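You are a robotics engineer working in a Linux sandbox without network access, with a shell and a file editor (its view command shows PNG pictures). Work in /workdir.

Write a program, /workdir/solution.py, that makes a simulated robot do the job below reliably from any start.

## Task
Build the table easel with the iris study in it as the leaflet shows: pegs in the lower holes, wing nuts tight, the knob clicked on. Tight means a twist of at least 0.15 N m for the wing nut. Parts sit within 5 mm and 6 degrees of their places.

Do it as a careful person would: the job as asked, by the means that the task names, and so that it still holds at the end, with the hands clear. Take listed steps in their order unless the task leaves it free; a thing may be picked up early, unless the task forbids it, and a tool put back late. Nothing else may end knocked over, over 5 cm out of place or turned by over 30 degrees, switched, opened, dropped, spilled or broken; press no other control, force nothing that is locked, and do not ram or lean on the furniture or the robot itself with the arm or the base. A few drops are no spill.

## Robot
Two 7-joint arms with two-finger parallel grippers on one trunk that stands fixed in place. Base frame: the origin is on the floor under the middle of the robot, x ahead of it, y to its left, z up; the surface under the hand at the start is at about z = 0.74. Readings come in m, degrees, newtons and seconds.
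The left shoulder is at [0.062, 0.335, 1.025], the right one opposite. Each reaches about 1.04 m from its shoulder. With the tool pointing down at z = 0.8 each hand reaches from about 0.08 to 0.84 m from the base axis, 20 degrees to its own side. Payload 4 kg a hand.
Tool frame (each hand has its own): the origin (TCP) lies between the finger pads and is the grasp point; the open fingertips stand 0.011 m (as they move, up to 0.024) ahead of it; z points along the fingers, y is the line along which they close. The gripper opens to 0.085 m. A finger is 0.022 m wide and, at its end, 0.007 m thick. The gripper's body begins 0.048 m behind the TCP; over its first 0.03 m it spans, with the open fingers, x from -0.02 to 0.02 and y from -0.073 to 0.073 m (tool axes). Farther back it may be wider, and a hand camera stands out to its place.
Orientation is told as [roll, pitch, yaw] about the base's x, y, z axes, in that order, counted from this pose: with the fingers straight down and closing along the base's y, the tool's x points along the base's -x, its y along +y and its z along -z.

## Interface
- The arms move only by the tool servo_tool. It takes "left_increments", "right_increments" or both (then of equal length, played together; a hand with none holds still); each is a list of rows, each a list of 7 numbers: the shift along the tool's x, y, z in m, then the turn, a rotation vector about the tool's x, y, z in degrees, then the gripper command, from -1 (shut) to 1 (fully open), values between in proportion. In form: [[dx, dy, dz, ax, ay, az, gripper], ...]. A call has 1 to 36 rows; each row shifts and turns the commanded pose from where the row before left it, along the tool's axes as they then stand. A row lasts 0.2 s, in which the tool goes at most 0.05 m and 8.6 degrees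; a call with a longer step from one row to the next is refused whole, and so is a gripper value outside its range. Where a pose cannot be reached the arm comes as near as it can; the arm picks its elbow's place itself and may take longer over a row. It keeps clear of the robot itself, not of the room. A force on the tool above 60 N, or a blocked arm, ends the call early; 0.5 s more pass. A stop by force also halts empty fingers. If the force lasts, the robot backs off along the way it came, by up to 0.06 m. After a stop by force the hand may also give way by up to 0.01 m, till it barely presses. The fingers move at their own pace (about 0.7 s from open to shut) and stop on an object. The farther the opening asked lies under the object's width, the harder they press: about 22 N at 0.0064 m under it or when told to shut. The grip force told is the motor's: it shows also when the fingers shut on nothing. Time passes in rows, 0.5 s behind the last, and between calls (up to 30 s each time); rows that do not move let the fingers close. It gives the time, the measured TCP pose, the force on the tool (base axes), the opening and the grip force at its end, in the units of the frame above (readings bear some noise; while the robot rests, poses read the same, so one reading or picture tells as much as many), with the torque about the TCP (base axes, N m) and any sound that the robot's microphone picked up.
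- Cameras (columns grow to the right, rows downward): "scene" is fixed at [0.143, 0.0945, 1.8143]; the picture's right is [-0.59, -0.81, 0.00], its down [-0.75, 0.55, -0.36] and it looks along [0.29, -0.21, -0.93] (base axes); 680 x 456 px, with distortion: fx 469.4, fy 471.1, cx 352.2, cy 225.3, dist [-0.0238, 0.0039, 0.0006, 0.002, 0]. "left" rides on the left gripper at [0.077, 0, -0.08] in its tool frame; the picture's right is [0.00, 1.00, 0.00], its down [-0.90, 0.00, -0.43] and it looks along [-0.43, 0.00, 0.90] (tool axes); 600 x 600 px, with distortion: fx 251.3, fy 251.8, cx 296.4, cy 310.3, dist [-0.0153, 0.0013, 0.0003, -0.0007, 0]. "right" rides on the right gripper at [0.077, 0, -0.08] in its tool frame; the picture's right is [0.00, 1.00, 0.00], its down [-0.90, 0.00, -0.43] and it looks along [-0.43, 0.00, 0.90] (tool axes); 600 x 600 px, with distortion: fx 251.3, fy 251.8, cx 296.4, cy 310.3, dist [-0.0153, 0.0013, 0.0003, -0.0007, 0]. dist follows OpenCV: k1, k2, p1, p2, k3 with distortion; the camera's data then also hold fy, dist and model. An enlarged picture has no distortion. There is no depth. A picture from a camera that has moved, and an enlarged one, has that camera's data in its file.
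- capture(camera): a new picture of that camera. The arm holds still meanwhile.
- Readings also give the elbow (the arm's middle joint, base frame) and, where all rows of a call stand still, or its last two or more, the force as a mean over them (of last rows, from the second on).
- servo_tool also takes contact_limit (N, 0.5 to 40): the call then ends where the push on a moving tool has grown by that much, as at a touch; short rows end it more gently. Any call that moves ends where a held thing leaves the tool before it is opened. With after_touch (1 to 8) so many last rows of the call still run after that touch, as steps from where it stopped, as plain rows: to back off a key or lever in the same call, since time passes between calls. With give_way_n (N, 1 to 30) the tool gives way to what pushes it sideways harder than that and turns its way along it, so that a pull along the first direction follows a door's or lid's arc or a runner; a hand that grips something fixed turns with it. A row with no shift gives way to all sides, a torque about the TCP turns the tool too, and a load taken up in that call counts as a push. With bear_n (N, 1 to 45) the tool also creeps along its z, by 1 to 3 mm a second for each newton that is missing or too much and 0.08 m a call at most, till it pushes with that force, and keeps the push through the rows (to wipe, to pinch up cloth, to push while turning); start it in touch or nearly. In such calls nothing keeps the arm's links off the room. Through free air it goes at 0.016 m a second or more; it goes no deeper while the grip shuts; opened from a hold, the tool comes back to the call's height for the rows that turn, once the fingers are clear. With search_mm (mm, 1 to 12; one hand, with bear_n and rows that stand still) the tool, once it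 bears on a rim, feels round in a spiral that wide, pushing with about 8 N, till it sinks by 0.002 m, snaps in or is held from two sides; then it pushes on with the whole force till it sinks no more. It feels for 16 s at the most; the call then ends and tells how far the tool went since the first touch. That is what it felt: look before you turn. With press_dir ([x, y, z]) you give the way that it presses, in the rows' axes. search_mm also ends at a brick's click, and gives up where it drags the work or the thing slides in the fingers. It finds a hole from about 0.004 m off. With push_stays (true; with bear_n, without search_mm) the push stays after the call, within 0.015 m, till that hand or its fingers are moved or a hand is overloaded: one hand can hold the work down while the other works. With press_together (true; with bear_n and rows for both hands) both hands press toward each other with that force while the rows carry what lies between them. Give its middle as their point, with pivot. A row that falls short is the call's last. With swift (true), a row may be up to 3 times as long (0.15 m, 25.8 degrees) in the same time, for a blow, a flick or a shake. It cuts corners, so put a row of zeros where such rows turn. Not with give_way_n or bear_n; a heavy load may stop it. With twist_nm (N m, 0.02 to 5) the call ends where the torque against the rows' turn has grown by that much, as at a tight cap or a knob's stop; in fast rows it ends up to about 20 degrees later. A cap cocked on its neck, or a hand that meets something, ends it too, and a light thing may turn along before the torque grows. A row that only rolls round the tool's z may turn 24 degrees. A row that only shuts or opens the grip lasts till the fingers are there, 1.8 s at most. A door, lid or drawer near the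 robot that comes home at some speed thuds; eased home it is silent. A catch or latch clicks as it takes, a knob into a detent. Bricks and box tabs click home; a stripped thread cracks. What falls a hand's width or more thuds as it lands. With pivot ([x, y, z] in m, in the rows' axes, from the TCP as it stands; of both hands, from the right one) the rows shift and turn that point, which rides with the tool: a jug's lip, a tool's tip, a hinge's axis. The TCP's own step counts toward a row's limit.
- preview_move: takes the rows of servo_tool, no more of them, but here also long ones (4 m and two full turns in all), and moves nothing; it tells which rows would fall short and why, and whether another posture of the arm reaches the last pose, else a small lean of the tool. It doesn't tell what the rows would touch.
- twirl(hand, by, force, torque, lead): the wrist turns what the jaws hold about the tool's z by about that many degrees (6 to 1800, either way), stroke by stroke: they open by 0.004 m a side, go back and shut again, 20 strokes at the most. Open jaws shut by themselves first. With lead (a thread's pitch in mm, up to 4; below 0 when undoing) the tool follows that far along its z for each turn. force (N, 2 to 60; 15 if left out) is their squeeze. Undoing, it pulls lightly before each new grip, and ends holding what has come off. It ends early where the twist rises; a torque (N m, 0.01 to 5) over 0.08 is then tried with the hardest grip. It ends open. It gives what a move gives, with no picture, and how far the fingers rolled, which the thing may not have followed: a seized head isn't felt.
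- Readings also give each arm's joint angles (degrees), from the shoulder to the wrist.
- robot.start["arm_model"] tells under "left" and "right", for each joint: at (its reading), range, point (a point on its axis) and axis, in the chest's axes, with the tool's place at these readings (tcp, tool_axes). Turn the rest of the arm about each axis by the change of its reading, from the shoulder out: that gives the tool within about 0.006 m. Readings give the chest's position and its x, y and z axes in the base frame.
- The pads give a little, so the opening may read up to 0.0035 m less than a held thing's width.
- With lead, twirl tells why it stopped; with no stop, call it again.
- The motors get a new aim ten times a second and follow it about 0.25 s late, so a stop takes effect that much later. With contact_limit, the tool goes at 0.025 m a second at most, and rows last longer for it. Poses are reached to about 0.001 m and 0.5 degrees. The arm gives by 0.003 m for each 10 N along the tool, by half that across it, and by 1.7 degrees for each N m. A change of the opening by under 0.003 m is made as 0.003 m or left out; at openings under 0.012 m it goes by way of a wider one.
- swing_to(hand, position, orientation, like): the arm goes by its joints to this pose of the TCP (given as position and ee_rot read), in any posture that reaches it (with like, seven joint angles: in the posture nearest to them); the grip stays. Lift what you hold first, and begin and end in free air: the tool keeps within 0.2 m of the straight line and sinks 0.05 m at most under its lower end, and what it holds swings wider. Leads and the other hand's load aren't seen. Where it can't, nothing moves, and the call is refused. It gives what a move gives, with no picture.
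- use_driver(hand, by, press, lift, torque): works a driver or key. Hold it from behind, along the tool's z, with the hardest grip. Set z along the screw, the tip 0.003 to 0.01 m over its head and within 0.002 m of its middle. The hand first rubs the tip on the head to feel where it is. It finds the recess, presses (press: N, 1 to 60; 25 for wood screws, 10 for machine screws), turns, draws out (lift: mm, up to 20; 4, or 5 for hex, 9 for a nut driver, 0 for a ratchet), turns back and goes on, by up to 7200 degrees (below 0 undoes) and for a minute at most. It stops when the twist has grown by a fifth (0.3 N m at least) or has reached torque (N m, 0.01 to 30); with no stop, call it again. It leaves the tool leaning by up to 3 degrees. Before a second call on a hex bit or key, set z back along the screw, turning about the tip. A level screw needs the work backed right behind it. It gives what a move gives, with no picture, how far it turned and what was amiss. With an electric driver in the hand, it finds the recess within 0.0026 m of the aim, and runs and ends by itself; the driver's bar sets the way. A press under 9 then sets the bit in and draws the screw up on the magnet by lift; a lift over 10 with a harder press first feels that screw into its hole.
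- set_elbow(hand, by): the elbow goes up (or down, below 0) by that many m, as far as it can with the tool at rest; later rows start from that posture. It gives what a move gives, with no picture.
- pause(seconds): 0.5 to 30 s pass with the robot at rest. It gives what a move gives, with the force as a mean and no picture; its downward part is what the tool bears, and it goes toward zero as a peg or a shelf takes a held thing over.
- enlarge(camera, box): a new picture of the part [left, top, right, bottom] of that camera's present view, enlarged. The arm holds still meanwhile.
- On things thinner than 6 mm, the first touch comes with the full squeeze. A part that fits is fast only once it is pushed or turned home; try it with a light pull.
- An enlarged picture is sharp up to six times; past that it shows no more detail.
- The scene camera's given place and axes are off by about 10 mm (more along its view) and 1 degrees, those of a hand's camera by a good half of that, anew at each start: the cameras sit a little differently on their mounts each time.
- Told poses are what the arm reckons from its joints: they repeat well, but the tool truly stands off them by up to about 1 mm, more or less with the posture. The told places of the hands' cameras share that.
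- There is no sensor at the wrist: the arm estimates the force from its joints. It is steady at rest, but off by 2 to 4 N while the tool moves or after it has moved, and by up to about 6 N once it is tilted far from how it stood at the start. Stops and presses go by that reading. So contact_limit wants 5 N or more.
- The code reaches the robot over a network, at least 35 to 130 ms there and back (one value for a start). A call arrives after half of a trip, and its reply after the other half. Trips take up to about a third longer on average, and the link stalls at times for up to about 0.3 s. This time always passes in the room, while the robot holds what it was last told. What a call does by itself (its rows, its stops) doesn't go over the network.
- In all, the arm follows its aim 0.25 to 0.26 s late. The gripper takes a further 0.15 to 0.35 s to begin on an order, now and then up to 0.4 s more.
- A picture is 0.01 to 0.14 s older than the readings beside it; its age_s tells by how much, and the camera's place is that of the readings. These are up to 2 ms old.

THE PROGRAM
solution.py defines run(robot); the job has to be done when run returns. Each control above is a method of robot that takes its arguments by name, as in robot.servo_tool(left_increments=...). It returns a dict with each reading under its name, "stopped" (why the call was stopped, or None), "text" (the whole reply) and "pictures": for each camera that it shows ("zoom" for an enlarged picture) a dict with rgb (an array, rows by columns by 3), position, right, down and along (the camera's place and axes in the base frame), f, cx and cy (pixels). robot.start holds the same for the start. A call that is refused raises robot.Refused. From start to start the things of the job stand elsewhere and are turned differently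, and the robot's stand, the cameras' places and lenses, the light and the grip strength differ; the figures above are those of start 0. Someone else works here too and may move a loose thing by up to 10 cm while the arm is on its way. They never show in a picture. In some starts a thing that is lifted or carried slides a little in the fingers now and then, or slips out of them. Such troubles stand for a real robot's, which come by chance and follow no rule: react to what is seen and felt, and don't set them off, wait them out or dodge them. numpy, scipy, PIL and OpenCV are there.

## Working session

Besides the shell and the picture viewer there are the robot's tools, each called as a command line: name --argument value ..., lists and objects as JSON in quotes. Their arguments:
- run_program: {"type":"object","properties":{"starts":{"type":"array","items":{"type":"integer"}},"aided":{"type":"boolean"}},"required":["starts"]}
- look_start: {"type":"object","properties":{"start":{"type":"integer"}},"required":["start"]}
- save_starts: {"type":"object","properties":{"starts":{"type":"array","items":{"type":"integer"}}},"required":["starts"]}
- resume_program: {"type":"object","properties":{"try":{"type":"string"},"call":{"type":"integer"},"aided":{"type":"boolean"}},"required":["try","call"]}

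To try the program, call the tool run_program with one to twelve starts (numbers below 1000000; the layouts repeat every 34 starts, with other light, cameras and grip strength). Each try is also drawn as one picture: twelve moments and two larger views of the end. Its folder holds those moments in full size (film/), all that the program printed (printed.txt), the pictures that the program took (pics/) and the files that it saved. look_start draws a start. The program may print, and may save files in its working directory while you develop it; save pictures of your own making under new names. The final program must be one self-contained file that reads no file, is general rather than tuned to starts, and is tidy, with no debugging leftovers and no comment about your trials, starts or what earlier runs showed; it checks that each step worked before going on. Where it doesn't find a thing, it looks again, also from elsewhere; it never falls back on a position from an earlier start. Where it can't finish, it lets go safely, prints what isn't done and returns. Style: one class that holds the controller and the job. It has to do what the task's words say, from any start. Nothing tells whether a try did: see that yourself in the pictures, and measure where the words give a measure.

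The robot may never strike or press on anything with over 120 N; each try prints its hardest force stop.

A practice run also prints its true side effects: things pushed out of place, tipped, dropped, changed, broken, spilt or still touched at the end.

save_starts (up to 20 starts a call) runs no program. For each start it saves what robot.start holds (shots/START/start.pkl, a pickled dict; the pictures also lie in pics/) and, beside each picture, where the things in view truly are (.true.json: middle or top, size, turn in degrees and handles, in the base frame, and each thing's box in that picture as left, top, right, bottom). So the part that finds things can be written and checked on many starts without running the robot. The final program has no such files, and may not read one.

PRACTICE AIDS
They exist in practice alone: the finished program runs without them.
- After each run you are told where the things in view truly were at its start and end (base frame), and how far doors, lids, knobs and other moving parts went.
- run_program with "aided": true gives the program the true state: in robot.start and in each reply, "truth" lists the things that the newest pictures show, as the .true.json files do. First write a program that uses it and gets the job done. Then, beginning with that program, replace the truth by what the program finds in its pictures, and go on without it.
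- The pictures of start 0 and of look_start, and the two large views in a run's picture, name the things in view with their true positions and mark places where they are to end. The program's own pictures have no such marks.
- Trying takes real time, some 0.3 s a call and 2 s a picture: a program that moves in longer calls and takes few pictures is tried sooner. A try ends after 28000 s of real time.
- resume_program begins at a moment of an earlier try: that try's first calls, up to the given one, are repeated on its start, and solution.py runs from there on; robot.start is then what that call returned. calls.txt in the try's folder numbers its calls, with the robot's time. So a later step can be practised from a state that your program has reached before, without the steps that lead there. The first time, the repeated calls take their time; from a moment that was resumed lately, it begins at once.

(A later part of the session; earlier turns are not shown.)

```bash
cd /workdir; cat src/m_class.py src/n_move.py
```

```text
# ---------------------------------------------------------------- the job

class Trouble(Exception):
    """A step went amiss and has to be thought out anew."""


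def first_of(things):
    return next(filter(None, things), None)


def is_by_wings(move):
    return move.part.name == 'nut' and move.width > 0.02


def slant_cost(tools, unlike=()):
    """What it costs to look with the tool in each of these poses; it has to be turned well away from those unlike."""
    alike = [any(apart(tool, pose)[1] < 80 for pose in unlike) for tool in tools]
    return np.where(alike, np.inf, np.degrees(np.arccos(np.clip(-tools[:, 2, 2], -1, 1))) / 25)


WIDE_OPEN = 0.085
LIFT = 0.07
FLOOR_ROOM = 0.0007
GRAZE = 0.0025
TOUCH = 6.0
PATIENCE = 45
OUT_OF_REACH = 'its way is out of reach'
HANDY = np.array([0.47, -0.05])
CAMERA = frame(Rotation.from_matrix([[0, -0.902, -0.431], [1, 0, 0], [0, -0.431, 0.902]]).as_matrix(), (0.077, 0, -0.08))
CAMERA_PLAY = (2, 2, 2, 0.3, 0.3, 0.3)
EASEL_ROOM = np.array([block(214, 54, (0, 28)), block(180, (-88, 78), (0, 52))])
RACK = block(72, 52, (-6, 13))
RACK_FLOOR = 0.006
CHEST = block((-150, 155), 920, (780, 905))
POLE = block(80, 80, (905, 1900))

# The places beside its measured middle where a seat may truly lie.
OFFSETS = plane_grid(np.zeros(3), 0.00301, 0.0001)[..., :2]

# How high, in mm, the ledge's two holes are over the uprights' tops: at first, with one end in, and with both.
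LEDGE_SLANTS = ((3, 10), (-5, 3), (-9, -4.5))

# A foot that catches above this height is off along the sole; one that catches below it, across the sole.
NOTCH_CATCH = 0.0142

# The pads turn a wing nut as paddles, one on each wing; their squeeze times 0.055 m is the twist.
PADDLE_OPENING = 0.017
CLEAR_OF_WINGS = 0.044
PADDLE_HEIGHT = 0.2045
TIGHT_SQUEEZE = 4.8
TIGHT_HEIGHT = 0.202
KNOB_TOP = 0.273

# A fingertip that pushes a peg home rises from a dip, to lift the peg's head, to a point past its end; all in mm.
PEG_DIPS = (8, 6, 4.5, 2.5)
PEG_PAST = (0, 2, 2)


class EaselBuilder:
    """Drives the robot and builds the easel.

    parts lists the parts in the order of the leaflet; the first so many that are done stand in
    the easel, whose frame is the site. A part that has to be looked for has no pose.
    """

    def __init__(self, robot):
        self.robot, self.reply = robot, robot.start
        chest = np.array(robot.start['chest position'])
        self.hands = [Record(name=name, arm=make_arm(robot.start['arm_model'][name], chest), opening=WIDE_OPEN,
                             load=None, hold=None, width=0.0, origin=None, escape=[], mount=np.eye(4), doubt=1.0,
                             pictures=0) for name in ('left', 'right')]
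        for hand in self.hands:
            hand.aim = self.tool(hand)
            hand.lens = make_view(robot.start['pictures'][hand.name], hand.name)
            hand.camera = inverse(hand.aim) @ hand.lens.told
        self.scene = make_view(robot.start['pictures']['scene'], 'scene')
        self.scene_mount = np.eye(4)
        self.height = 0.74
        self.middle = on_plane(self.scene, self.scene.centre, self.height)
        head = block(140, 140, 140) + self.scene.told[:3, 3, None]
        self.fixtures = {'robot': placed(np.array([CHEST, POLE, head]), np.eye(4))[0]}
        self.table = self.site = self.reserved = self.cover = None
        self.parts = [Record(name=step.name, sort=KINDS[step.name], pose=None, last=self.middle, shunned=[],
                             hemmed=(None, False), room=np.zeros((0, 5, 3)), layings=0, shoves=0, rolled=False,
                             fast=step.name not in ('nut', 'knob')) for step in LEAFLET]
        self.done, self.mirages, self.ghosts = 0, [], []
        self.clicked, self.unsure, self.spent = False, None, [0] * (len(LEAFLET) + 1)
        self.random = np.random.default_rng(1)

    def built(self):
        return self.parts[:self.done]

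    def loose(self):
        return [part for part in self.parts[self.done:] if part.pose is not None]

    def missing(self):
        return [part for part in self.parts if part.pose is None]

    def number(self, part):
        return next(i for i, each in enumerate(self.parts) if each is part)

    @staticmethod
    def centre(part):
        return apply(part.pose, part.sort.form.middle)

    def lose(self, part):
        """Takes a part for missing; till the next search is over, the arms keep out of where it stood on the table."""
        if part.pose is not None:
            hull = hull_at(part.sort, part.pose)
            self.ghosts += [hull] * bool(lowest(hull[None])[0] < self.height + 0.01)
            part.last, part.pose, part.layings = self.centre(part), None, 0

    def disbelieve(self, part):
        """Takes a part for lost; whatever looks like it in the same place counts for less from now on."""
        self.mirages.append((part.name, self.centre(part)))
        self.lose(part)

    # ------------------------------------------------------------ moving the arms

    def call(self, control, **arguments):
        try:
            reply = getattr(self.robot, control)(**arguments)
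        except self.robot.Refused as refusal:
            raise Trouble(f'{control} was refused: {refusal}')
        if 'left_position' in reply:
            self.reply = reply
        self.clicked |= bool(re.search('heard:.*(snap|click)', reply['text']))
        return reply

    def reading(self, hand, name):
        return np.array(self.reply[f'{hand.name}_{name}'], float)

    def tool(self, hand):
        return pose_from_reading(self.reading(hand, 'position'), self.reading(hand, 'ee_rot'))

    def joints(self, hand):
        return self.reading(hand, 'joint angles')

    def other(self, hand):
        return self.hands[hand is self.hands[0]]

    def follow(self, hand, poses, **options):
        """Leads the tool through the poses, a row for each; tells why it stopped early, if it did."""
        rows, way = [], [hand.aim]
        for pose in poses:
            for station in straight(way[-1], pose, 0.049, 8.5):
                change = inverse(way[-1]) @ station
                step, spin = change[:3, 3].round(4), np.degrees(rotation_vector(change[:3, :3])).round(2)
                rows.append([*step.tolist(), *spin.tolist(), 2 * hand.opening / WIDE_OPEN - 1])
                way.append(way[-1] @ nudge([*step, *np.radians(spin)]))
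        stopped = None
        for first in range(0, len(rows), 36):
            reply = self.call('servo_tool', **{f'{hand.name}_increments': rows[first:first + 36]}, **options)
            stopped = reply['stopped']
            if not stopped and 'out of reach' in reply['text'] and apart(self.tool(hand), way[first:first + 37][-1])[0] > 0.01:
                stopped = OUT_OF_REACH
            if stopped:
                break
        tool, hand.aim = self.tool(hand), way[-1]
        if stopped:
            fine = [between(a, b, share) for a, b in zip(way, way[1:]) for share in np.linspace(0, 1, 21)]
            hand.aim = min(fine, key=lambda pose: np.abs(pose - tool).sum())
        distance, angle = apart(hand.aim, tool)
        length = sum(np.linalg.norm(row[:3]) + np.linalg.norm(row[3:6]) * MM for row in rows)
        hand.doubt += 0.01 + (length / 0.15) ** 2 + bool(stopped)
        if (distance > 0.003 or angle > 2) and np.linalg.norm(self.reading(hand, 'force')) < 5:
            hand.aim, hand.doubt = tool, 1.0
        elif not options and not stopped and length > 0.0025 and distance < 0.003:
            hand.doubt /= 1 + hand.doubt
            hand.aim = between(hand.aim, tool, hand.doubt)
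        self.feel_load(hand)
        return stopped

    def feel_load(self, hand):
        """Makes sure that the fingers still hold what they took."""
        part, opening = hand.load, self.reading(hand, 'opening')
        if part is None:
            return
        part.pose = self.tool(hand) @ hand.hold
        if opening < hand.width - 0.004:
            if opening > 0.001:
                opening = self.call('pause', seconds=1.0)[f'{hand.name}_opening']
            if opening > 0.001:
                hand.width = float(opening)
                raise Trouble(f'the {part.name} has tipped in the fingers')
            hand.load = None
            self.lose(part)
            raise Trouble(f'the {part.name} slipped out of the fingers')

    def go(self, hand, pose, pace=0.04, **options):
        return self.follow(hand, straight(hand.aim, pose, pace), **options)

    def push(self, hand, pose):
        """Moves gently toward a pose till something is firmly in the way; tells how far short the tool stays."""
        left = np.inf
        for _ in range(5):
            stopped = self.go(hand, pose, 0.005, contact_limit=TOUCH)
            before, left = left, apart(self.tool(hand), pose)[0]
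            if not stopped or left < 0.0025 or before - left < 0.001:
                break
        return left

    def twist(self, hand, rows, **options):
        """Rolls the tool about its z and works the jaws; each row is an angle and an opening. Tells how far it got."""
        increments = [[0, 0, 0, 0, 0, float(angle), 2 * opening / WIDE_OPEN - 1] for angle, opening in rows]
        stopped = self.call('servo_tool', **{f'{hand.name}_increments': increments}, **options)['stopped']
        angle = sum(angle for angle, _ in rows)
        if stopped:
            angle = (heading((inverse(hand.aim) @ self.tool(hand))[:3, 0]) + 90) % 360 - 90
        hand.aim, hand.opening = self.tool(hand) if stopped else hand.aim @ turn('z', angle), rows[-1][1]
        return angle, stopped

    def set_jaws(self, hand, opening):
        hand.opening = float(np.clip(opening, 0, WIDE_OPEN))
        self.follow(hand, [hand.aim])

    def swing(self, hand, pose, joints, splits=3):
        """Goes by the joints; a way that bows far from the straight line, or is refused, is split in halves."""
        start = self.joints(hand)
        way = forward(hand.arm, np.linspace(start, joints, 13))[0][:, :3, 3]
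        line = np.linspace(way[0], way[-1], 40)
        bow = np.linalg.norm(way[:, None] - line, axis=2).min(1).max()
        reply = None
        if not splits or bow < 0.1 and way[:, 2].min() > line[:, 2].min() - 0.03:
            try:
                reply = self.call('swing_to', hand=hand.name, position=pose[:3, 3].tolist(), orientation=angles_of(pose),
                                  like=joints.tolist())
            except Trouble:
                if splits < 2:
                    raise
        if reply is None:
            middle = (start + joints) / 2
            self.swing(hand, forward(hand.arm, middle)[0], middle, splits - 1)
            self.swing(hand, pose, joints, splits - 1)
            return
        hand.aim, hand.doubt = self.tool(hand), 3.0
        self.feel_load(hand)
        if reply['stopped']:
            raise Trouble(f"the {hand.name} arm was stopped: {reply['stopped']}")

    def arm_boxes(self, hand, joints=None):
        joints = self.joints(hand) if joints is None else joints
        return np.concatenate([placed(hand_boxes(hand.opening), forward(hand.arm, joints)[0])[0],
                               link_boxes(hand.arm, joints)[0]])

    def is_free(self, hand, stations, fixed, room=0.02):
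        """Whether the arm and its load keep clear on the way from posture to posture."""
        path = np.concatenate([np.linspace(a, b, 2 * len(by_joints(hand.arm, a, b)) + 1)
                               for a, b in zip(stations, stations[1:])])
        tools = forward(hand.arm, path)[0]
        links = link_boxes(hand.arm, path)
        movers = placed(hand_boxes(hand.opening if hand.load is None else hand.width), tools)
        gap = clearance(links[:, 1:], fixed, 0.03)
        if hand.load is not None:
            load = placed(hand.load.sort.form.hull, tools @ hand.hold)
            gap = np.minimum(gap, [clearance(a[None], b, 0.03)[0] for a, b in zip(load, links)])
            movers = np.concatenate([movers, load], 1)
        gap = np.min([gap, clearance(movers, fixed, 0.03), lowest(movers) - self.height], 0)
        gone = np.cumsum(np.append(0, np.abs(np.diff(movers[:, :, 3], axis=0)).max((1, 2))))
        ends = np.minimum(gap[[0, -1]], room / 2) - 0.002
        needed = np.minimum(room, np.minimum(ends[0] + 4 * room * gone, ends[1] + 4 * room * (gone[-1] - gone)))
        return bool((gap >= needed).all())

    def raised(self, hand, joints, by):
        """A posture near this one with the tool higher, and drawn in where the arm is too short."""
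        start = forward(hand.arm, joints)[0]
        end = moved(start, by * UP)
        wrist = end[:3, 3] - end[:3, 2] * hand.arm.lengths[2] - hand.arm.shoulder
        spare = np.sqrt(max(0.71 ** 2 - wrist[2] ** 2, 0)) - np.hypot(*wrist[:2])
        path = track(hand.arm, joints, straight(start, moved(end, min(spare, 0) * unit(wrist * (1, 1, 0)))))
        return joints if path is None else path[-1]

    def detours(self, hand, start, end):
        """Postures to go by, the shortest ways first."""
        yield []
        rises = (0, 0.06, 0.13, 0.21, 0.3)
        before, after = ([self.raised(hand, joints, by) if by else joints for by in rises] for joints in (start, end))
        for i, k in sorted(itertools.product(range(5), repeat=2), key=sum)[1:]:
            yield [before[i]] * (i > 0) + [after[k]] * (k > 0)
        for _ in range(120):
            a, b = before[self.random.integers(5)], after[self.random.integers(5)]
            middle = a + (b - a) * self.random.uniform(0, 1, 7) + self.random.normal(0, 20, 7)
            middle[1] -= self.random.uniform(0, 25)
            yield [a, np.clip(middle, hand.arm.range[:, 0] + 12, hand.arm.range[:, 1] - 12), b]

    def travel(self, hand, pose, joints):
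        """Takes the tool through free air to a pose, in about this posture; where the arm strays, plans anew from there."""
        fixed = np.concatenate([self.obstacles(hand.load), self.arm_boxes(self.other(hand))])
        for attempt in range(4):
            start = self.joints(hand)
            ways = (vias for room in (0.02, 0.008) for vias in self.detours(hand, start, joints)
                    if self.is_free(hand, [start, *vias, joints], fixed, room))
            vias = next(ways, None)
            if vias is None:
                break
            queue, now = [], start
            for number, (a, b) in enumerate(zip([start, *vias], [*vias, joints])):
                tools = list(forward(hand.arm, by_joints(hand.arm, a, b))[0])
                tools[-1] = pose if number == len(vias) else tools[-1]
                path = None if attempt else track(hand.arm, now, tools)
                if path is not None and np.abs(path[-1] - b).max() < 35 and path[:, 5].min() * path[:, 5].max() > 0:
                    queue, now = queue + tools + tools[-1:], path[-1]
                    continue
                if not self.run_through(hand, queue, OUT_OF_REACH) or not self.is_free(hand, [self.joints(hand), b], fixed, 0.008):
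                    queue = []
                    break
                self.swing(hand, tools[-1], b)
                queue, now = [], self.joints(hand)
            self.run_through(hand, queue, OUT_OF_REACH)
            distance, angle = apart(self.tool(hand), pose)
            if distance < 0.005 and angle < 3 and (attempt > 1 or np.abs(self.joints(hand) - joints).max() < 50):
                return
        raise Trouble(f'the {hand.name} arm finds no free way')

    def run_through(self, hand, poses, excuse=None):
        """Leads the tool through the poses; any stop but the one excused is a trouble. Tells whether it got through."""
        stopped = self.follow(hand, poses) if poses else None
        if stopped and stopped != excuse:
            raise Trouble(f'the {hand.name} arm was stopped: {stopped}')
        return not stopped
```

```bash
cd /workdir; cat src/o_plan.py
```

```text
    # ------------------------------------------------------------ choosing grasps

    def obstacles(self, without=None):
        parts = [hull_at(part.sort, part.pose) for part in self.parts if part is not without and part.pose is not None]
        return np.concatenate([*self.fixtures.values(), *self.ghosts, *parts])

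    def standing(self, number):
        """The obstacles that cannot be cleared away when the step of this number is due."""
        boxes = [*self.fixtures.values()] + [hull_at(KINDS[step.name], self.site @ step.seat) for step in LEAFLET[:number]]
        study = self.parts[STUDY]
        return np.concatenate(boxes + ([hull_at(study.sort, study.pose)] if number < STUDY and study.pose is not None else []))

    def options(self, hand, sort, poses, index, fixed, leads=()):
        """Which of the grasps the hand can have on a part at the pose beside each, and at what cost.

        Without leads, the part goes straight up from the table and so does the empty hand. With them,
        it passes these offsets, and the empty hand may also draw back along the fingers.
        """
        grasps, arm = grasps_of(sort), hand.arm
        tools = poses @ grasps.tool[index]
        on_table, leads = not len(leads), np.array(leads if len(leads) else [LIFT * UP])
        wrists = tools[:, :3, 3] - tools[:, :3, 2] * arm.lengths[2] - arm.shoulder
        far = np.maximum(np.linalg.norm(wrists, axis=1), np.linalg.norm(wrists + leads[-1], axis=1))
        which = np.nonzero((tools[:, 2, 2] < 0.3) & (far < 0.729))[0]
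        boxes = placed(grasps.boxes[index[which]], tools[which])
        fine = (lowest(boxes[:, :4]) > self.height + FLOOR_ROOM) & (lowest(boxes[:, 4:]) > self.height + 0.004)
        which, boxes = which[fine], boxes[fine]

        def gaps(boxes, offsets, against, far):
            moving = boxes.copy()
            moving[:, :, 3] += np.reshape(offsets, (-1, 1, 3))
            return clearance(moving, against, far)

        gap = np.full((len(which), 2), np.inf)
        corners_of_way = np.vstack([np.zeros(3), leads])
        for a, b in zip(corners_of_way, leads):
            for offset in np.linspace(a, b, int(np.linalg.norm(b - a) / 0.022) + 2):
                fingers, body = gaps(boxes[:, :4], offset, fixed, 0.006), gaps(boxes[:, 4:], offset, fixed, 0.01)
                gap = np.minimum(gap, np.column_stack([fingers, body]))
                fine = gap.min(1) > 0.0008
                which, boxes, gap = which[fine], boxes[fine], gap[fine]
        own = placed(grasps.boxes[index[which]], grasps.tool[index[which]])
        exits = np.full((len(which), 3), np.nan)
        for way in ([UP * np.ones((len(which), 1))] if on_table else [UP * np.ones((len(which), 1)), -tools[which, :3, 2]]):
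            free = np.ones(len(which), bool)
            for length in np.array([0.2, 0.5, 1.0]) * LIFT:
                in_part = np.einsum('nji,nj->ni', poses[which, :3, :3], way * length)
                needed = 0.006 if length == LIFT else -0.0003
                free &= gaps(own, in_part, placed(sort.form.body, np.eye(4))[0], 0.007) > needed
                if not on_table:
                    free &= gaps(boxes, way * length, fixed, 0.002) > 0.0008
            exits[free] = way[free] * LIFT
        fine = np.isfinite(exits[:, 0])
        which, gap, exits = which[fine], gap[fine], exits[fine]
        joints = postures(arm, tools[which])
        cost, ends = strain(arm, joints), []
        for offset in [leads[-1]] + [exits] * (not on_table):
            there = tools[which]
            there[:, :3, 3] += offset
            ends.append(postures(arm, there))
            cost = np.where(np.abs(ends[-1] - joints).max(2) < 70, np.maximum(cost, strain(arm, ends[-1])), np.inf)
        best = np.argsort(cost, 1)[:, :8]
        cost = np.take_along_axis(cost, best, 1)
        cost += ((1 - gap / (0.006, 0.01)) ** 2 @ (1.5, 3) + 0.5 * (1 + tools[which, 2, 2]))[:, None]
        fine = np.isfinite(cost[:, 0])
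        return Record(hand=hand, which=which[fine], index=index[which][fine], pose=poses[which][fine], exit=exits[fine],
                      cost=cost[fine], joints=np.take_along_axis(ends[0], best[..., None], 1)[fine])

    def all_options(self, hand, sort, poses, index, fixed, leads=()):
        """The options for each of the grasps at each of the poses."""
        poses = np.reshape(poses, (-1, 4, 4))
        return self.options(hand, sort, np.repeat(poses, len(index), 0), np.tile(index, len(poses)), fixed, leads)

    def picks(self, part, fixed):
        """For each hand, the options for taking a part from where it lies.

        Those like a grasp that failed cost more, and so do leaning ones on the tips of a nut with a wing on the table.
        """
        grasps = grasps_of(part.sort)
        found = [self.all_options(hand, part.sort, part.pose, np.arange(len(grasps.cost)), fixed) for hand in self.hands]
        for picks in found if part.rolled else ():
            picks.cost += 5 * ((grasps.width > 0.02) & (np.abs(grasps.tool[:, 2, 2]) > 0.1))[picks.index, None]
        for picks, (hand, tool) in itertools.product(found, part.shunned):
            unlike = (grasps.tool[picks.index] - tool)[:, :3] / (0.5, 0.5, 0.5, 0.025)
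            picks.cost += (3 if hand is picks.hand else 1) * np.exp(-(unlike ** 2).sum((1, 2)))[:, None]
        return found

    def cheapest(self, part, picks, places, fixed, extra=None):
        """The best move that takes a part by one of the picks and sets it down by one of the places."""
        hand, grasps = picks.hand, grasps_of(part.sort)
        row = np.full(len(grasps.cost), -1)
        row[picks.index] = np.arange(len(picks.index))
        k = np.nonzero(row[places.index] >= 0)[0]
        base = grasps.cost[places.index[k]] + (0 if extra is None else extra[k])
        order = np.argsort(base + places.cost[k, 0] + picks.cost[row[places.index[k]], 0])[:400]
        k, base = k[order], base[order]
        i = row[places.index[k]]
        a, b = np.nan_to_num(picks.joints[i][:, :, None]), np.nan_to_num(places.joints[k][:, None])
        cost = base[:, None, None] + picks.cost[i][:, :, None] + places.cost[k][:, None]
        cost = cost + np.abs(a - b).max(3) / 150 + 2 * (a[..., 5] * b[..., 5] < 0)
        cost += np.abs(a - self.joints(hand)).max(3) / 400
        for flat in np.argsort(cost, None)[:60]:
            n, p, q = np.unravel_index(flat, cost.shape)
            links = link_boxes(hand.arm, [a[n, p, 0], b[n, 0, q]])[:, 1:]
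            if np.isfinite(cost[n, p, q]) and clearance(links, fixed).min() > 0.03 and lowest(links).min() > self.height + 0.03:
                grasp = picks.index[i[n]]
                return Record(part=part, hand=hand, tool=grasps.tool[grasp], width=grasps.width[grasp], pick=a[n, p, 0],
                              place=b[n, 0, q], goal=places.pose[k[n]], exit=places.exit[k[n]], cost=cost[n, p, q],
                              step=None, lean=np.eye(4), giving=None)
        return None

    @staticmethod
    def varied(sort, index, costs, *rests, count=24):
        """Some of the cheapest grasps, all unlike, that suit the part lying in each of these ways."""
        grasps = grasps_of(sort)
        index = index[np.argsort(grasps.cost[index] + costs)]
        for rest in rests:
            tools = rest @ grasps.tool[index]
            index = index[(lowest(placed(grasps.boxes[index], tools)) > FLOOR_ROOM) & (tools[:, 2, 2] < -0.1)]
        keys = np.round(np.hstack([grasps.tool[index, :3, 2] * 9, grasps.tool[index, :3, 1] * 9,
                                   grasps.tool[index, :3, 3] / 0.05]))
        return index[np.sort(np.unique(keys, axis=0, return_index=True)[1])][:count]

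    def seatings(self, hand, step, fixed, index=None):
        """The options for setting a step's part in its seat in the easel."""
        sort, grasps = KINDS[step.name], grasps_of(KINDS[step.name])
        index = np.arange(len(grasps.cost)) if index is None else index
        index = index[grasps.cost[index] < WEAK]
        if step.name == 'nut':
            index = index[grasps.width[index] < 0.02]
        if step.name == 'knob':
            index = index[grasps.tool[index, 2, 2] < -0.85][:400]
        for point in step.sights:
            tools = grasps.tool[index]
            seen = apply(inverse(CAMERA), np.einsum('nji,nj->ni', tools[:, :3, :3], point - tools[:, :3, 3]))
            beside = np.linalg.norm((tools @ CAMERA)[:, :2, 3], axis=1) > 0.045
            index = index[(seen[:, 1] < 0.58 * seen[:, 2]) & (seen[:, 1] > -seen[:, 2]) & beside]
        turns = np.array([turn('z', a) for a in range(0, 360, 15)]) if step.name == 'nut' else sort.alike
        return self.all_options(hand, sort, self.site @ step.seat @ turns, index, fixed, step.leads @ self.site[:3, :3].T)

    def spots(self, part, rest, fixed):
        """For one free spot on the table after another, the poses that the part may be laid in there."""
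        xy = np.stack(np.meshgrid(np.arange(0.24, 0.9, 0.02), np.arange(-0.6, 0.5, 0.02)), -1).reshape(-1, 2)
        points = np.column_stack([xy, np.full(len(xy), self.height + 0.004)])
        fixed = np.concatenate([fixed, self.reserved] + [each.room for each in self.loose() if each is not part])
        dots = placed(np.zeros((1, 3, 2)), np.array([shift(*p) for p in points]))
        room = np.minimum(clearance(dots, fixed, 0.07), self.within(points) - 0.03)
        cost = np.linalg.norm(xy - HANDY, axis=1) / 0.1 - room / 0.025 + np.where(room > 0.025, 0, np.inf)
        while np.isfinite(cost.min()):
            spot = xy[cost.argmin()]
            cost[np.linalg.norm(xy - spot, axis=1) < 0.03] = np.inf
            poses = np.array([shift(*spot, self.height) @ turn('z', yaw) @ rest for yaw in range(0, 360, 20)])
            gap = clearance(placed(part.sort.form.hull, poses), fixed, 0.03)
            edge = np.array([self.within(apply(pose, corners(part.sort.form.bounds))).min() for pose in poses])
            fine = (gap > 0.016) & (edge > 0.015)
            if fine.any():
                yield poses[fine], (0.03 - gap[fine]) / 0.02

    def within(self, points):
        """How far points lie inside the table's edges."""
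        local = apply(inverse(self.table.pose), points)
        return np.min([local[..., 0], self.table.depth - local[..., 0], -local[..., 1]], 0)

    def direct_move(self, part, step, picks, fixed):
        """The best move that takes a part straight to its seat."""
        moves = [self.cheapest(part, pick, self.seatings(pick.hand, step, fixed, pick.index), fixed) for pick in picks]
        move = min(filter(None, moves), key=lambda move: move.cost, default=None)
        if move:
            move.step, move.turn = step, rigid(inverse(self.site @ step.seat) @ move.goal)
        return move

    def next_move(self, part, step):
        """The move that seats a part or, if there is no good one, lays it down so that there will be one."""
        fixed = self.obstacles(part)
        picks = self.picks(part, fixed)
        direct = self.direct_move(part, step, picks, fixed)
        if step.name == 'study' or direct and direct.cost < 6 + 3 * part.layings:
            return direct
        staged = self.staging(part, step, picks, fixed, fixed)
        if not staged and not part.sort.small and part.pose[2, :3] @ part.sort.rests[0][2, :3] < 0.9:
            staged = first_of(self.passing(part, step, pick, fixed) for pick in picks if len(pick.index))
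        return direct if direct and (not staged or staged.cost + 1 > direct.cost) else staged

    def clearing(self, part):
        """The move that lays a part aside for later."""
        fixed, number = self.obstacles(part), self.last_use(part)
        later = np.concatenate([fixed, self.standing(number)])
        return None if number == STUDY else self.staging(part, LEAFLET[number], self.picks(part, fixed), fixed, later)

    @staticmethod
    def last_use(part):
        return max(number for number, step in enumerate(LEAFLET) if step.name == part.name)

    def staging(self, part, step, picks, fixed, later):
        """The best move to a spot on the table from which the part gets on to its seat, among the later obstacles."""
        sort, grasps = part.sort, grasps_of(part.sort)
        every = np.arange(len(grasps.cost))
        seatings = [self.seatings(hand, step, later, every) for hand in self.hands]
        layings = sorted(sort.layings, key=lambda laying: -round(3 * laying[0][2, :3] @ step.seat[2, :3]))
        for rank, (rest, lean) in enumerate(layings):
            firsts = [(pick, self.varied(sort, pick.index, pick.cost[:, 0], rest @ lean)) for pick in picks]
            seconds = []
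            for seating in seatings:
                costs = np.full(len(every), np.inf)
                np.minimum.at(costs, seating.index, grasps.cost[seating.index] + seating.cost[:, 0])
                seconds.append((seating.hand, self.varied(sort, seating.index, seating.cost[:, 0], rest), costs))
            if rank and not any(len(index) for _, index, _ in seconds):
                index = np.unique(np.concatenate([self.varied(sort, every, 0, rest, goal @ tilt)
                                                  for goal, tilt in layings if goal is layings[0][0]]))
                seconds = [(hand, index, grasps.cost + 3) for hand in self.hands]
            firsts, seconds = ([entry for entry in entries if len(entry[1])] for entries in (firsts, seconds))
            best, found = None, 0
            for poses, crowding in itertools.islice(self.spots(part, rest, later), 30) if firsts and seconds else ():
                then = np.full(len(poses), np.inf)
                for hand, index, costs in seconds:
                    again = self.all_options(hand, sort, poses, index, later)
                    np.minimum.at(then, again.which // len(index), costs[again.index] + again.cost[:, 0])
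                fine = np.isfinite(then)
                for pick, index in firsts if fine.any() else ():
                    places = self.all_options(pick.hand, sort, poses[fine] @ lean, index, fixed)
                    move = self.cheapest(part, pick, places, fixed, (then + crowding)[fine][places.which // len(index)])
                    if move:
                        found += 1
                        best = move if best is None or move.cost < best.cost else best
                if best and best.cost < 4 + 0.5 * found:
                    break
            if best:
                best.lean = lean
                return best
        return None

    def meeting(self, part, hands, grasps, fixed):
        """The part's pose in the air at which both hands can have their grasps on it, their postures and the cost."""
        poses = np.tile(np.eye(4), (800, 1, 1))
        poses[:, :3, :3] = Rotation.random(len(poses), random_state=self.random).as_matrix()
        poses[:, :3, 3] = (self.random.uniform((0.36, -0.15, 0.9), (0.62, 0.15, 1.2), (len(poses), 3))
                           - poses[:, :3, :3] @ part.sort.form.middle)
< truncated lines 239-250 >
...oxes, fixed)[0], lowest(boxes)[0] - self.height) > 0.03
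                        and clearance(np.array(first)[:, 9:], second[0]).min() > 0.015
                        and clearance(np.array(second)[:, 9:], first[0]).min() > 0.015):
                    return Record(pose=poses[i], joints=(paths[0][0], paths[1][-1]), cost=costs[i])
        return None

    def passing(self, part, step, picks, fixed):
        """The best move by which the other hand takes a part from the one that picks it, and lays it right way up."""
        sort, grasps, hands = part.sort, grasps_of(part.sort), (picks.hand, self.other(picks.hand))
        gives = self.varied(sort, picks.index, picks.cost[:, 0], count=60)
        takes = self.varied(sort, np.nonzero(grasps.cost < WEAK)[0], 0, sort.rests[0], count=120)
        rows = [np.nonzero(picks.index == give)[0][0] for give in gives]
        givers, takers = (np.array([placed(hand_boxes(grasps.width[i], 2 * FINGER_ROOM), grasps.tool[i])[0] for i in index])
                          for index in (gives, takes))
        gaps = np.array([clearance(givers, boxes, 0.025) for boxes in takers])
        costs = np.where(gaps > 0.008, grasps.cost[gives] + picks.cost[rows, 0] + (0.025 - gaps) / 0.008, np.inf)
        totals = costs.min(1) + grasps.cost[takes] + 2 * (sort.rests[0] @ grasps.tool[takes])[:, 2, 2]
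        found = {}
        for i in np.argsort(totals)[:min(np.isfinite(totals).sum(), 16)]:
            k = costs[i].argmin()
            meeting = self.meeting(part, hands, grasps.tool[[gives[k], takes[i]]], fixed)
            if meeting:
                found[takes[i]] = Record(part=part, hand=picks.hand, tool=grasps.tool[gives[k]], width=grasps.width[gives[k]],
                                         pick=picks.joints[rows[k], 0], goal=meeting.pose, place=meeting.joints[0],
                                         taker=meeting.joints[1], cost=costs[i, k] + meeting.cost)
        taken = Record(hand=hands[1], index=np.array(list(found)), cost=np.array([[each.cost] for each in found.values()]),
                       joints=np.array([[each.taker] for each in found.values()]))
        move = self.staging(part, step, [taken], fixed, fixed) if found else None
        if move:
            move.giving = next(each for each in found.values() if np.array_equal(each.taker, move.pick))
        return move

    def pick_cost(self, sort, pose, fixed):
        """What it would cost to take a part that lies so among these obstacles."""
        grasps, least = grasps_of(sort), np.inf
        for picks in (self.all_options(hand, sort, pose, np.arange(len(grasps.cost)), fixed) for hand in self.hands):
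            cost = grasps.cost[picks.index, None] + picks.cost
            best = np.unravel_index(np.argsort(cost, None)[:200], cost.shape)
            links = link_boxes(picks.hand.arm, np.nan_to_num(picks.joints[best]))[:, 1:]
            least = min(least, cost[best][clearance(links, fixed) > 0.04].min(initial=np.inf))
        return least

    def is_hemmed_in(self, part):
        """Whether a loose part lies on others, where the easel is to stand, or so that it would be hard to take later."""
        key = np.round(np.array([part.pose, self.site]) / 0.01).tobytes()
        if part.hemmed[0] != key:
            gap = clearance(hull_at(part.sort, part.pose)[None], placed(EASEL_ROOM, self.site)[0])[0]
            now, later = (self.pick_cost(part.sort, part.pose, self.standing(n)) for n in (0, self.last_use(part)))
            part.hemmed = key, gap < 0.006 or later > max(now + 0.8, 3.5) or np.isinf(later)
        return part.hemmed[1] or is_propped(part.sort, part.pose)

    def making_room(self, part, attempt, depth=1):
        """The move that clears away a loose part without which the attempt would find a move for this one."""
        others = [each for each in self.loose() if each is not part and each.name != 'study' and each.layings < 4]
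        others.sort(key=lambda each: np.linalg.norm(self.centre(each) - self.centre(part)))
        homes = [each.pose for each in others]
        for absent in [[each] for each in others] + [others]:
            for each in absent:
                each.pose = None
            move = attempt()
            for each, home in zip(others, homes):
                each.pose = home
            if move:
                hands = placed(hand_boxes(move.width, FINGER_ROOM), np.array([part.pose, move.goal]) @ move.tool)
                part.room = np.concatenate([*hands, grown(hull_at(part.sort, move.goal), 0.02)])
                for each in absent:
                    if len(absent) == 1 or clearance(hull_at(each.sort, each.pose)[None], part.room)[0] < 0.005:
                        move = self.clearing(each) or depth and self.making_room(each, lambda: self.clearing(each), 0)
                        if move:
                            return move
        return None

    def shoving(self, part):
        """The move by which the shut fingertips push a part, or drag it by its top, to where it is easier to take."""
        fixed, standing, shut, best = self.obstacles(part), self.standing(self.done), hand_boxes(0.0), None
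        tools = np.array([turn('z', yaw) @ turn('y', lean) @ turn('z', roll) @ frame(FINGERS_DOWN) for yaw, lean, roll
                          in itertools.product(range(0, 360, 15), (0, 15, 25, 35, 45, 60), range(0, 360, 45))])
        tools[:, :2, 3] = self.centre(part)[:2] - tools[:, :2, 2] * fingertip(0.0)
        tools[:, 2, 3] = self.height + 0.002 - lowest(placed(shut, tools))
        tools = tools[lowest(placed(shut[:4], tools)) < self.height + 0.004]
        top = apply(part.pose, corners(part.sort.form.body[0]))[:, 2].max()
        on_top = shift(z=top - self.height - 0.0035) @ tools[(tools[:, 2, 2] < -0.9) & part.sort.small]
        for yaw in range(0, 360, 20):
            along, starts, ahead = turn('z', yaw)[:3, 0], tools.copy(), {}
            for length in (0.025, 0.04, 0.06, 0.09, 0.12):
                slide = np.array([moved(part.pose, along * (length + more)) for more in (-0.01, 0, 0.012)])
                if (clearance(placed(part.sort.form.hull, slide), fixed).min() < 0.006
                        or self.within(apply(slide[-1], corners(part.sort.form.bounds))).min() < 0.04):
                    break
                room = clearance(placed(part.sort.form.hull, slide[1]), standing, 0.15)[0]
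                costs = [self.pick_cost(part.sort, slide[1], boxes) for boxes in (fixed, standing)]
                ahead[length] = min(costs[0], costs[1] + 4, 25) - 30 * room
            near = np.arange(len(starts))
            for _ in range(60 if ahead else 0):
                near = near[clearance(placed(shut, starts[near]), hull_at(part.sort, part.pose), 0.006) < 0.005]
                starts[near, :3, 3] -= 0.003 * along
            starts = np.concatenate([starts, shift(*0.004 * along) @ on_top])
            starts = starts[clearance(placed(shut, starts), fixed, 0.004) > 0.003]
            for length in ahead if len(starts) else ():
                then = min(cost + 60 * (far - length) + 10 * far for far, cost in ahead.items() if far >= length)
                offsets = [LIFT * UP, 0.03 * UP, *np.outer(np.linspace(0, length, 6), along)]
                ways = np.array([shift(*offset) @ starts for offset in offsets])
                ways = ways[:, np.min([clearance(placed(shut, poses), fixed, 0.004) for poses in ways], 0) > 0.003]
                for hand in self.hands if ways.size else ():
                    first, *others = (postures(hand.arm, ways[k]) for k in (0, 2, -1))
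                    cost = np.max([strain(hand.arm, q) + 99 * ~(np.abs(q - first).max(2) < 60) for q in (first, *others)], 0)
                    drags = lowest(placed(shut, ways[2])) > self.height + 0.004
                    cost += (then + 3 * np.maximum(-ways[0, :, :3, 2] @ along, 0) + ways[0, :, 2, 2] + 8 * drags)[:, None]
                    i, k = np.unravel_index(cost.argmin(), cost.shape)
                    if cost[i, k] < (best.cost if best else 50):
                        best = Record(part=part, hand=hand, way=ways[[0, 2, -1], i], pick=first[i, k], tool=None,
                                      goal=moved(part.pose, length * along), cost=cost[i, k])
        return best

    def plan(self):
        """The next move: one that makes room where room is needed, else one that brings the step's part on."""
        step = LEAFLET[self.done]
        hemmed = sorted(filter(self.is_hemmed_in, self.loose()),
                        key=lambda part: (part.name != step.name, not is_propped(part.sort, part.pose)))
        own = [part for part in hemmed[:1] if part.name == step.name]
        move = first_of(self.clearing(part) for part in hemmed[len(own):] if part.layings < 3)
        stuck = [part for part in hemmed if part.sort.small and part.shoves < 4
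                 and np.isinf(self.pick_cost(part.sort, part.pose, self.standing(self.done)))]
        move = move or first_of(map(self.shoving, stuck))
        if move:
            return move
        twins = [part for part in self.loose() if part.name == step.name]
        moves = [move for move in (self.next_move(part, step) for part in twins) if move]
        if moves:
            return min(moves, key=lambda move: move.cost + 2 * (move.step is None) - 9 * any(move.part is p for p in own))
        move = (first_of(self.making_room(part, lambda: self.next_move(part, step)) for part in twins)
                or first_of(self.shoving(part) for part in twins + hemmed if part.shoves < 5 and part.name != 'study'))
        if move is None:
            for part in twins:
                self.disbelieve(part)
            raise Trouble(f'there is no way to bring the {step.name} to its seat')
        return move

    # ------------------------------------------------------------ choosing the site

    def from_above(self, point, headings, fixed, opening, rolls=(-180, 180)):
        """The best hand, pose and posture for having the fingertips straight down on a point; None if there is none."""
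        poses = np.array([shift(*point) @ turn('z', yaw) @ frame(FINGERS_DOWN) @ shift(0, 0, -fingertip(0.01))
                          for yaw in headings])
        blocked = clearance(placed(hand_boxes(opening)[2:], poses), fixed) < 0.002
        best = Record(cost=np.inf)
        for hand in self.hands:
            joints = postures(hand.arm, shift(0, 0, 0.025) @ poses)
            cost = strain(hand.arm, joints) + np.abs(np.nan_to_num(joints) - self.joints(hand)).max(2) / 200
            roll = joints[..., 6] * hand.arm.signs[6]
            cost[blocked[:, None] | (roll < rolls[0]) | (roll > rolls[1])] = np.inf
            i, k = np.unravel_index(cost.argmin(), cost.shape)
            if cost[i, k] < best.cost:
                best = Record(cost=cost[i, k], hand=hand, pose=poses[i], joints=joints[i, k])
        return best if np.isfinite(best.cost) else None

    def rehearse(self, budget):
        """What building at the site would cost, as far as the budget goes, and the boxes that the hands would need."""
        total, zones = 0.0, [placed(EASEL_ROOM, self.site)[0]]
        for number in (15, 10, 11, STUDY, 8, 5, 6, 12, 7, 14, 9, 3, 4, 1, 2):
            step, fixed = LEAFLET[number], self.standing(number)
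            grasps, part = grasps_of(KINDS[step.name]), self.parts[number]
            if number == STUDY and part.pose is not None:
                move = self.direct_move(part, step, self.picks(part, fixed), fixed)
                total += 0.3 * move.cost if move else 30
                continue
            good = np.nonzero(grasps.cost < 1.6)[0]
            seatings = [self.seatings(hand, step, fixed, good[::1 + len(good) // 1300 * 2]) for hand in self.hands]
            costs = np.concatenate([grasps.cost[each.index] + each.cost[:, 0] for each in seatings])
            total += 0.3 * np.sort(costs)[:6].mean() if len(costs) else 30
            if len(costs):
                index, pose = (np.concatenate([getattr(each, field) for each in seatings])[costs.argmin()]
                               for field in ('index', 'pose'))
                zones.append(placed(grasps.boxes[index], pose @ grasps.tool[index])[0])
            if step.name == 'peg':
                total += 4 * (self.peg_pusher(number, PEG_DIPS[2], self.standing(0)) is None)
            if step.name in ('nut', 'knob'):
                point = apply(self.site, (step.seat[0, 3], 0, KNOB_TOP if step.name == 'knob' else PADDLE_HEIGHT))
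                stand = self.from_above(point, range(0, 360, 45), fixed, CLEAR_OF_WINGS)
                total += 0.5 * stand.cost if stand else 30
            if total > budget:
                break
        zones = np.concatenate(zones)
        return total, zones[lowest(zones[:, None]) < self.height + 0.06]

    def sites(self):
        """Yields the places where the easel might stand, each with the cost of getting the sole there and making room."""
        sole = self.parts[0]
        others = [hull_at(part.sort, part.pose) for part in self.loose() if part is not sole]

        def in_the_way(poses):
            return sum(clearance(placed(EASEL_ROOM, poses), boxes, 0.01) < 0.006 for boxes in others)

        for pose in sole.pose @ sole.sort.alike if sole.pose[2, 2] > 0.9 else ():
            room = clearance(placed(EASEL_ROOM, pose), self.standing(0))[0]
            if room > 0.012:
                yield pose, 0.8 * in_the_way(pose)[0] + 2 * (room < 0.025)
        poses = np.array([shift(x, y, self.height) @ turn('z', yaw) for x in np.arange(0.36, 0.64, 0.025)
                          for y in np.arange(-0.45, 0.25, 0.025) for yaw in range(-180, 1, 15)])
        poses = poses[[self.within(apply(pose, corners(block(214, (-88, 78), 0)))).min() > 0.03 for pose in poses]]
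        room = clearance(placed(EASEL_ROOM, poses), self.standing(0), 0.12)
        effort = 2.5 + 0.8 * in_the_way(poses)
        promise = effort + np.linalg.norm(poses[:, :2, 3] - HANDY, axis=1) / 0.12 - room / 0.05 - poses[:, 0, 1]
        promise[room < 0.03] = np.inf
        for _ in range(8):
            if np.isfinite(promise.min()):
                best = promise.argmin()
                yield poses[best], effort[best]
                promise[np.abs((poses - poses[best]) / (0.6, 0.6, 0.6, 0.06)).max((1, 2)) < 1] = np.inf

    def choose_site(self):
        """Settles where the easel will stand: where the sole lies, unless another place is worth the work."""
        best = Record(cost=np.inf)
        for self.site, effort in self.sites():
            cost, zones = self.rehearse(best.cost - effort)
            if cost + effort < best.cost:
                best = Record(cost=cost + effort, site=self.site, zones=zones)
        self.site, self.reserved, sole = best.site, best.zones, self.parts[0]
        if min(np.abs(self.site - pose).max() for pose in sole.pose @ sole.sort.alike) < 1e-6:
            sole.pose, self.done = self.site, 1
```

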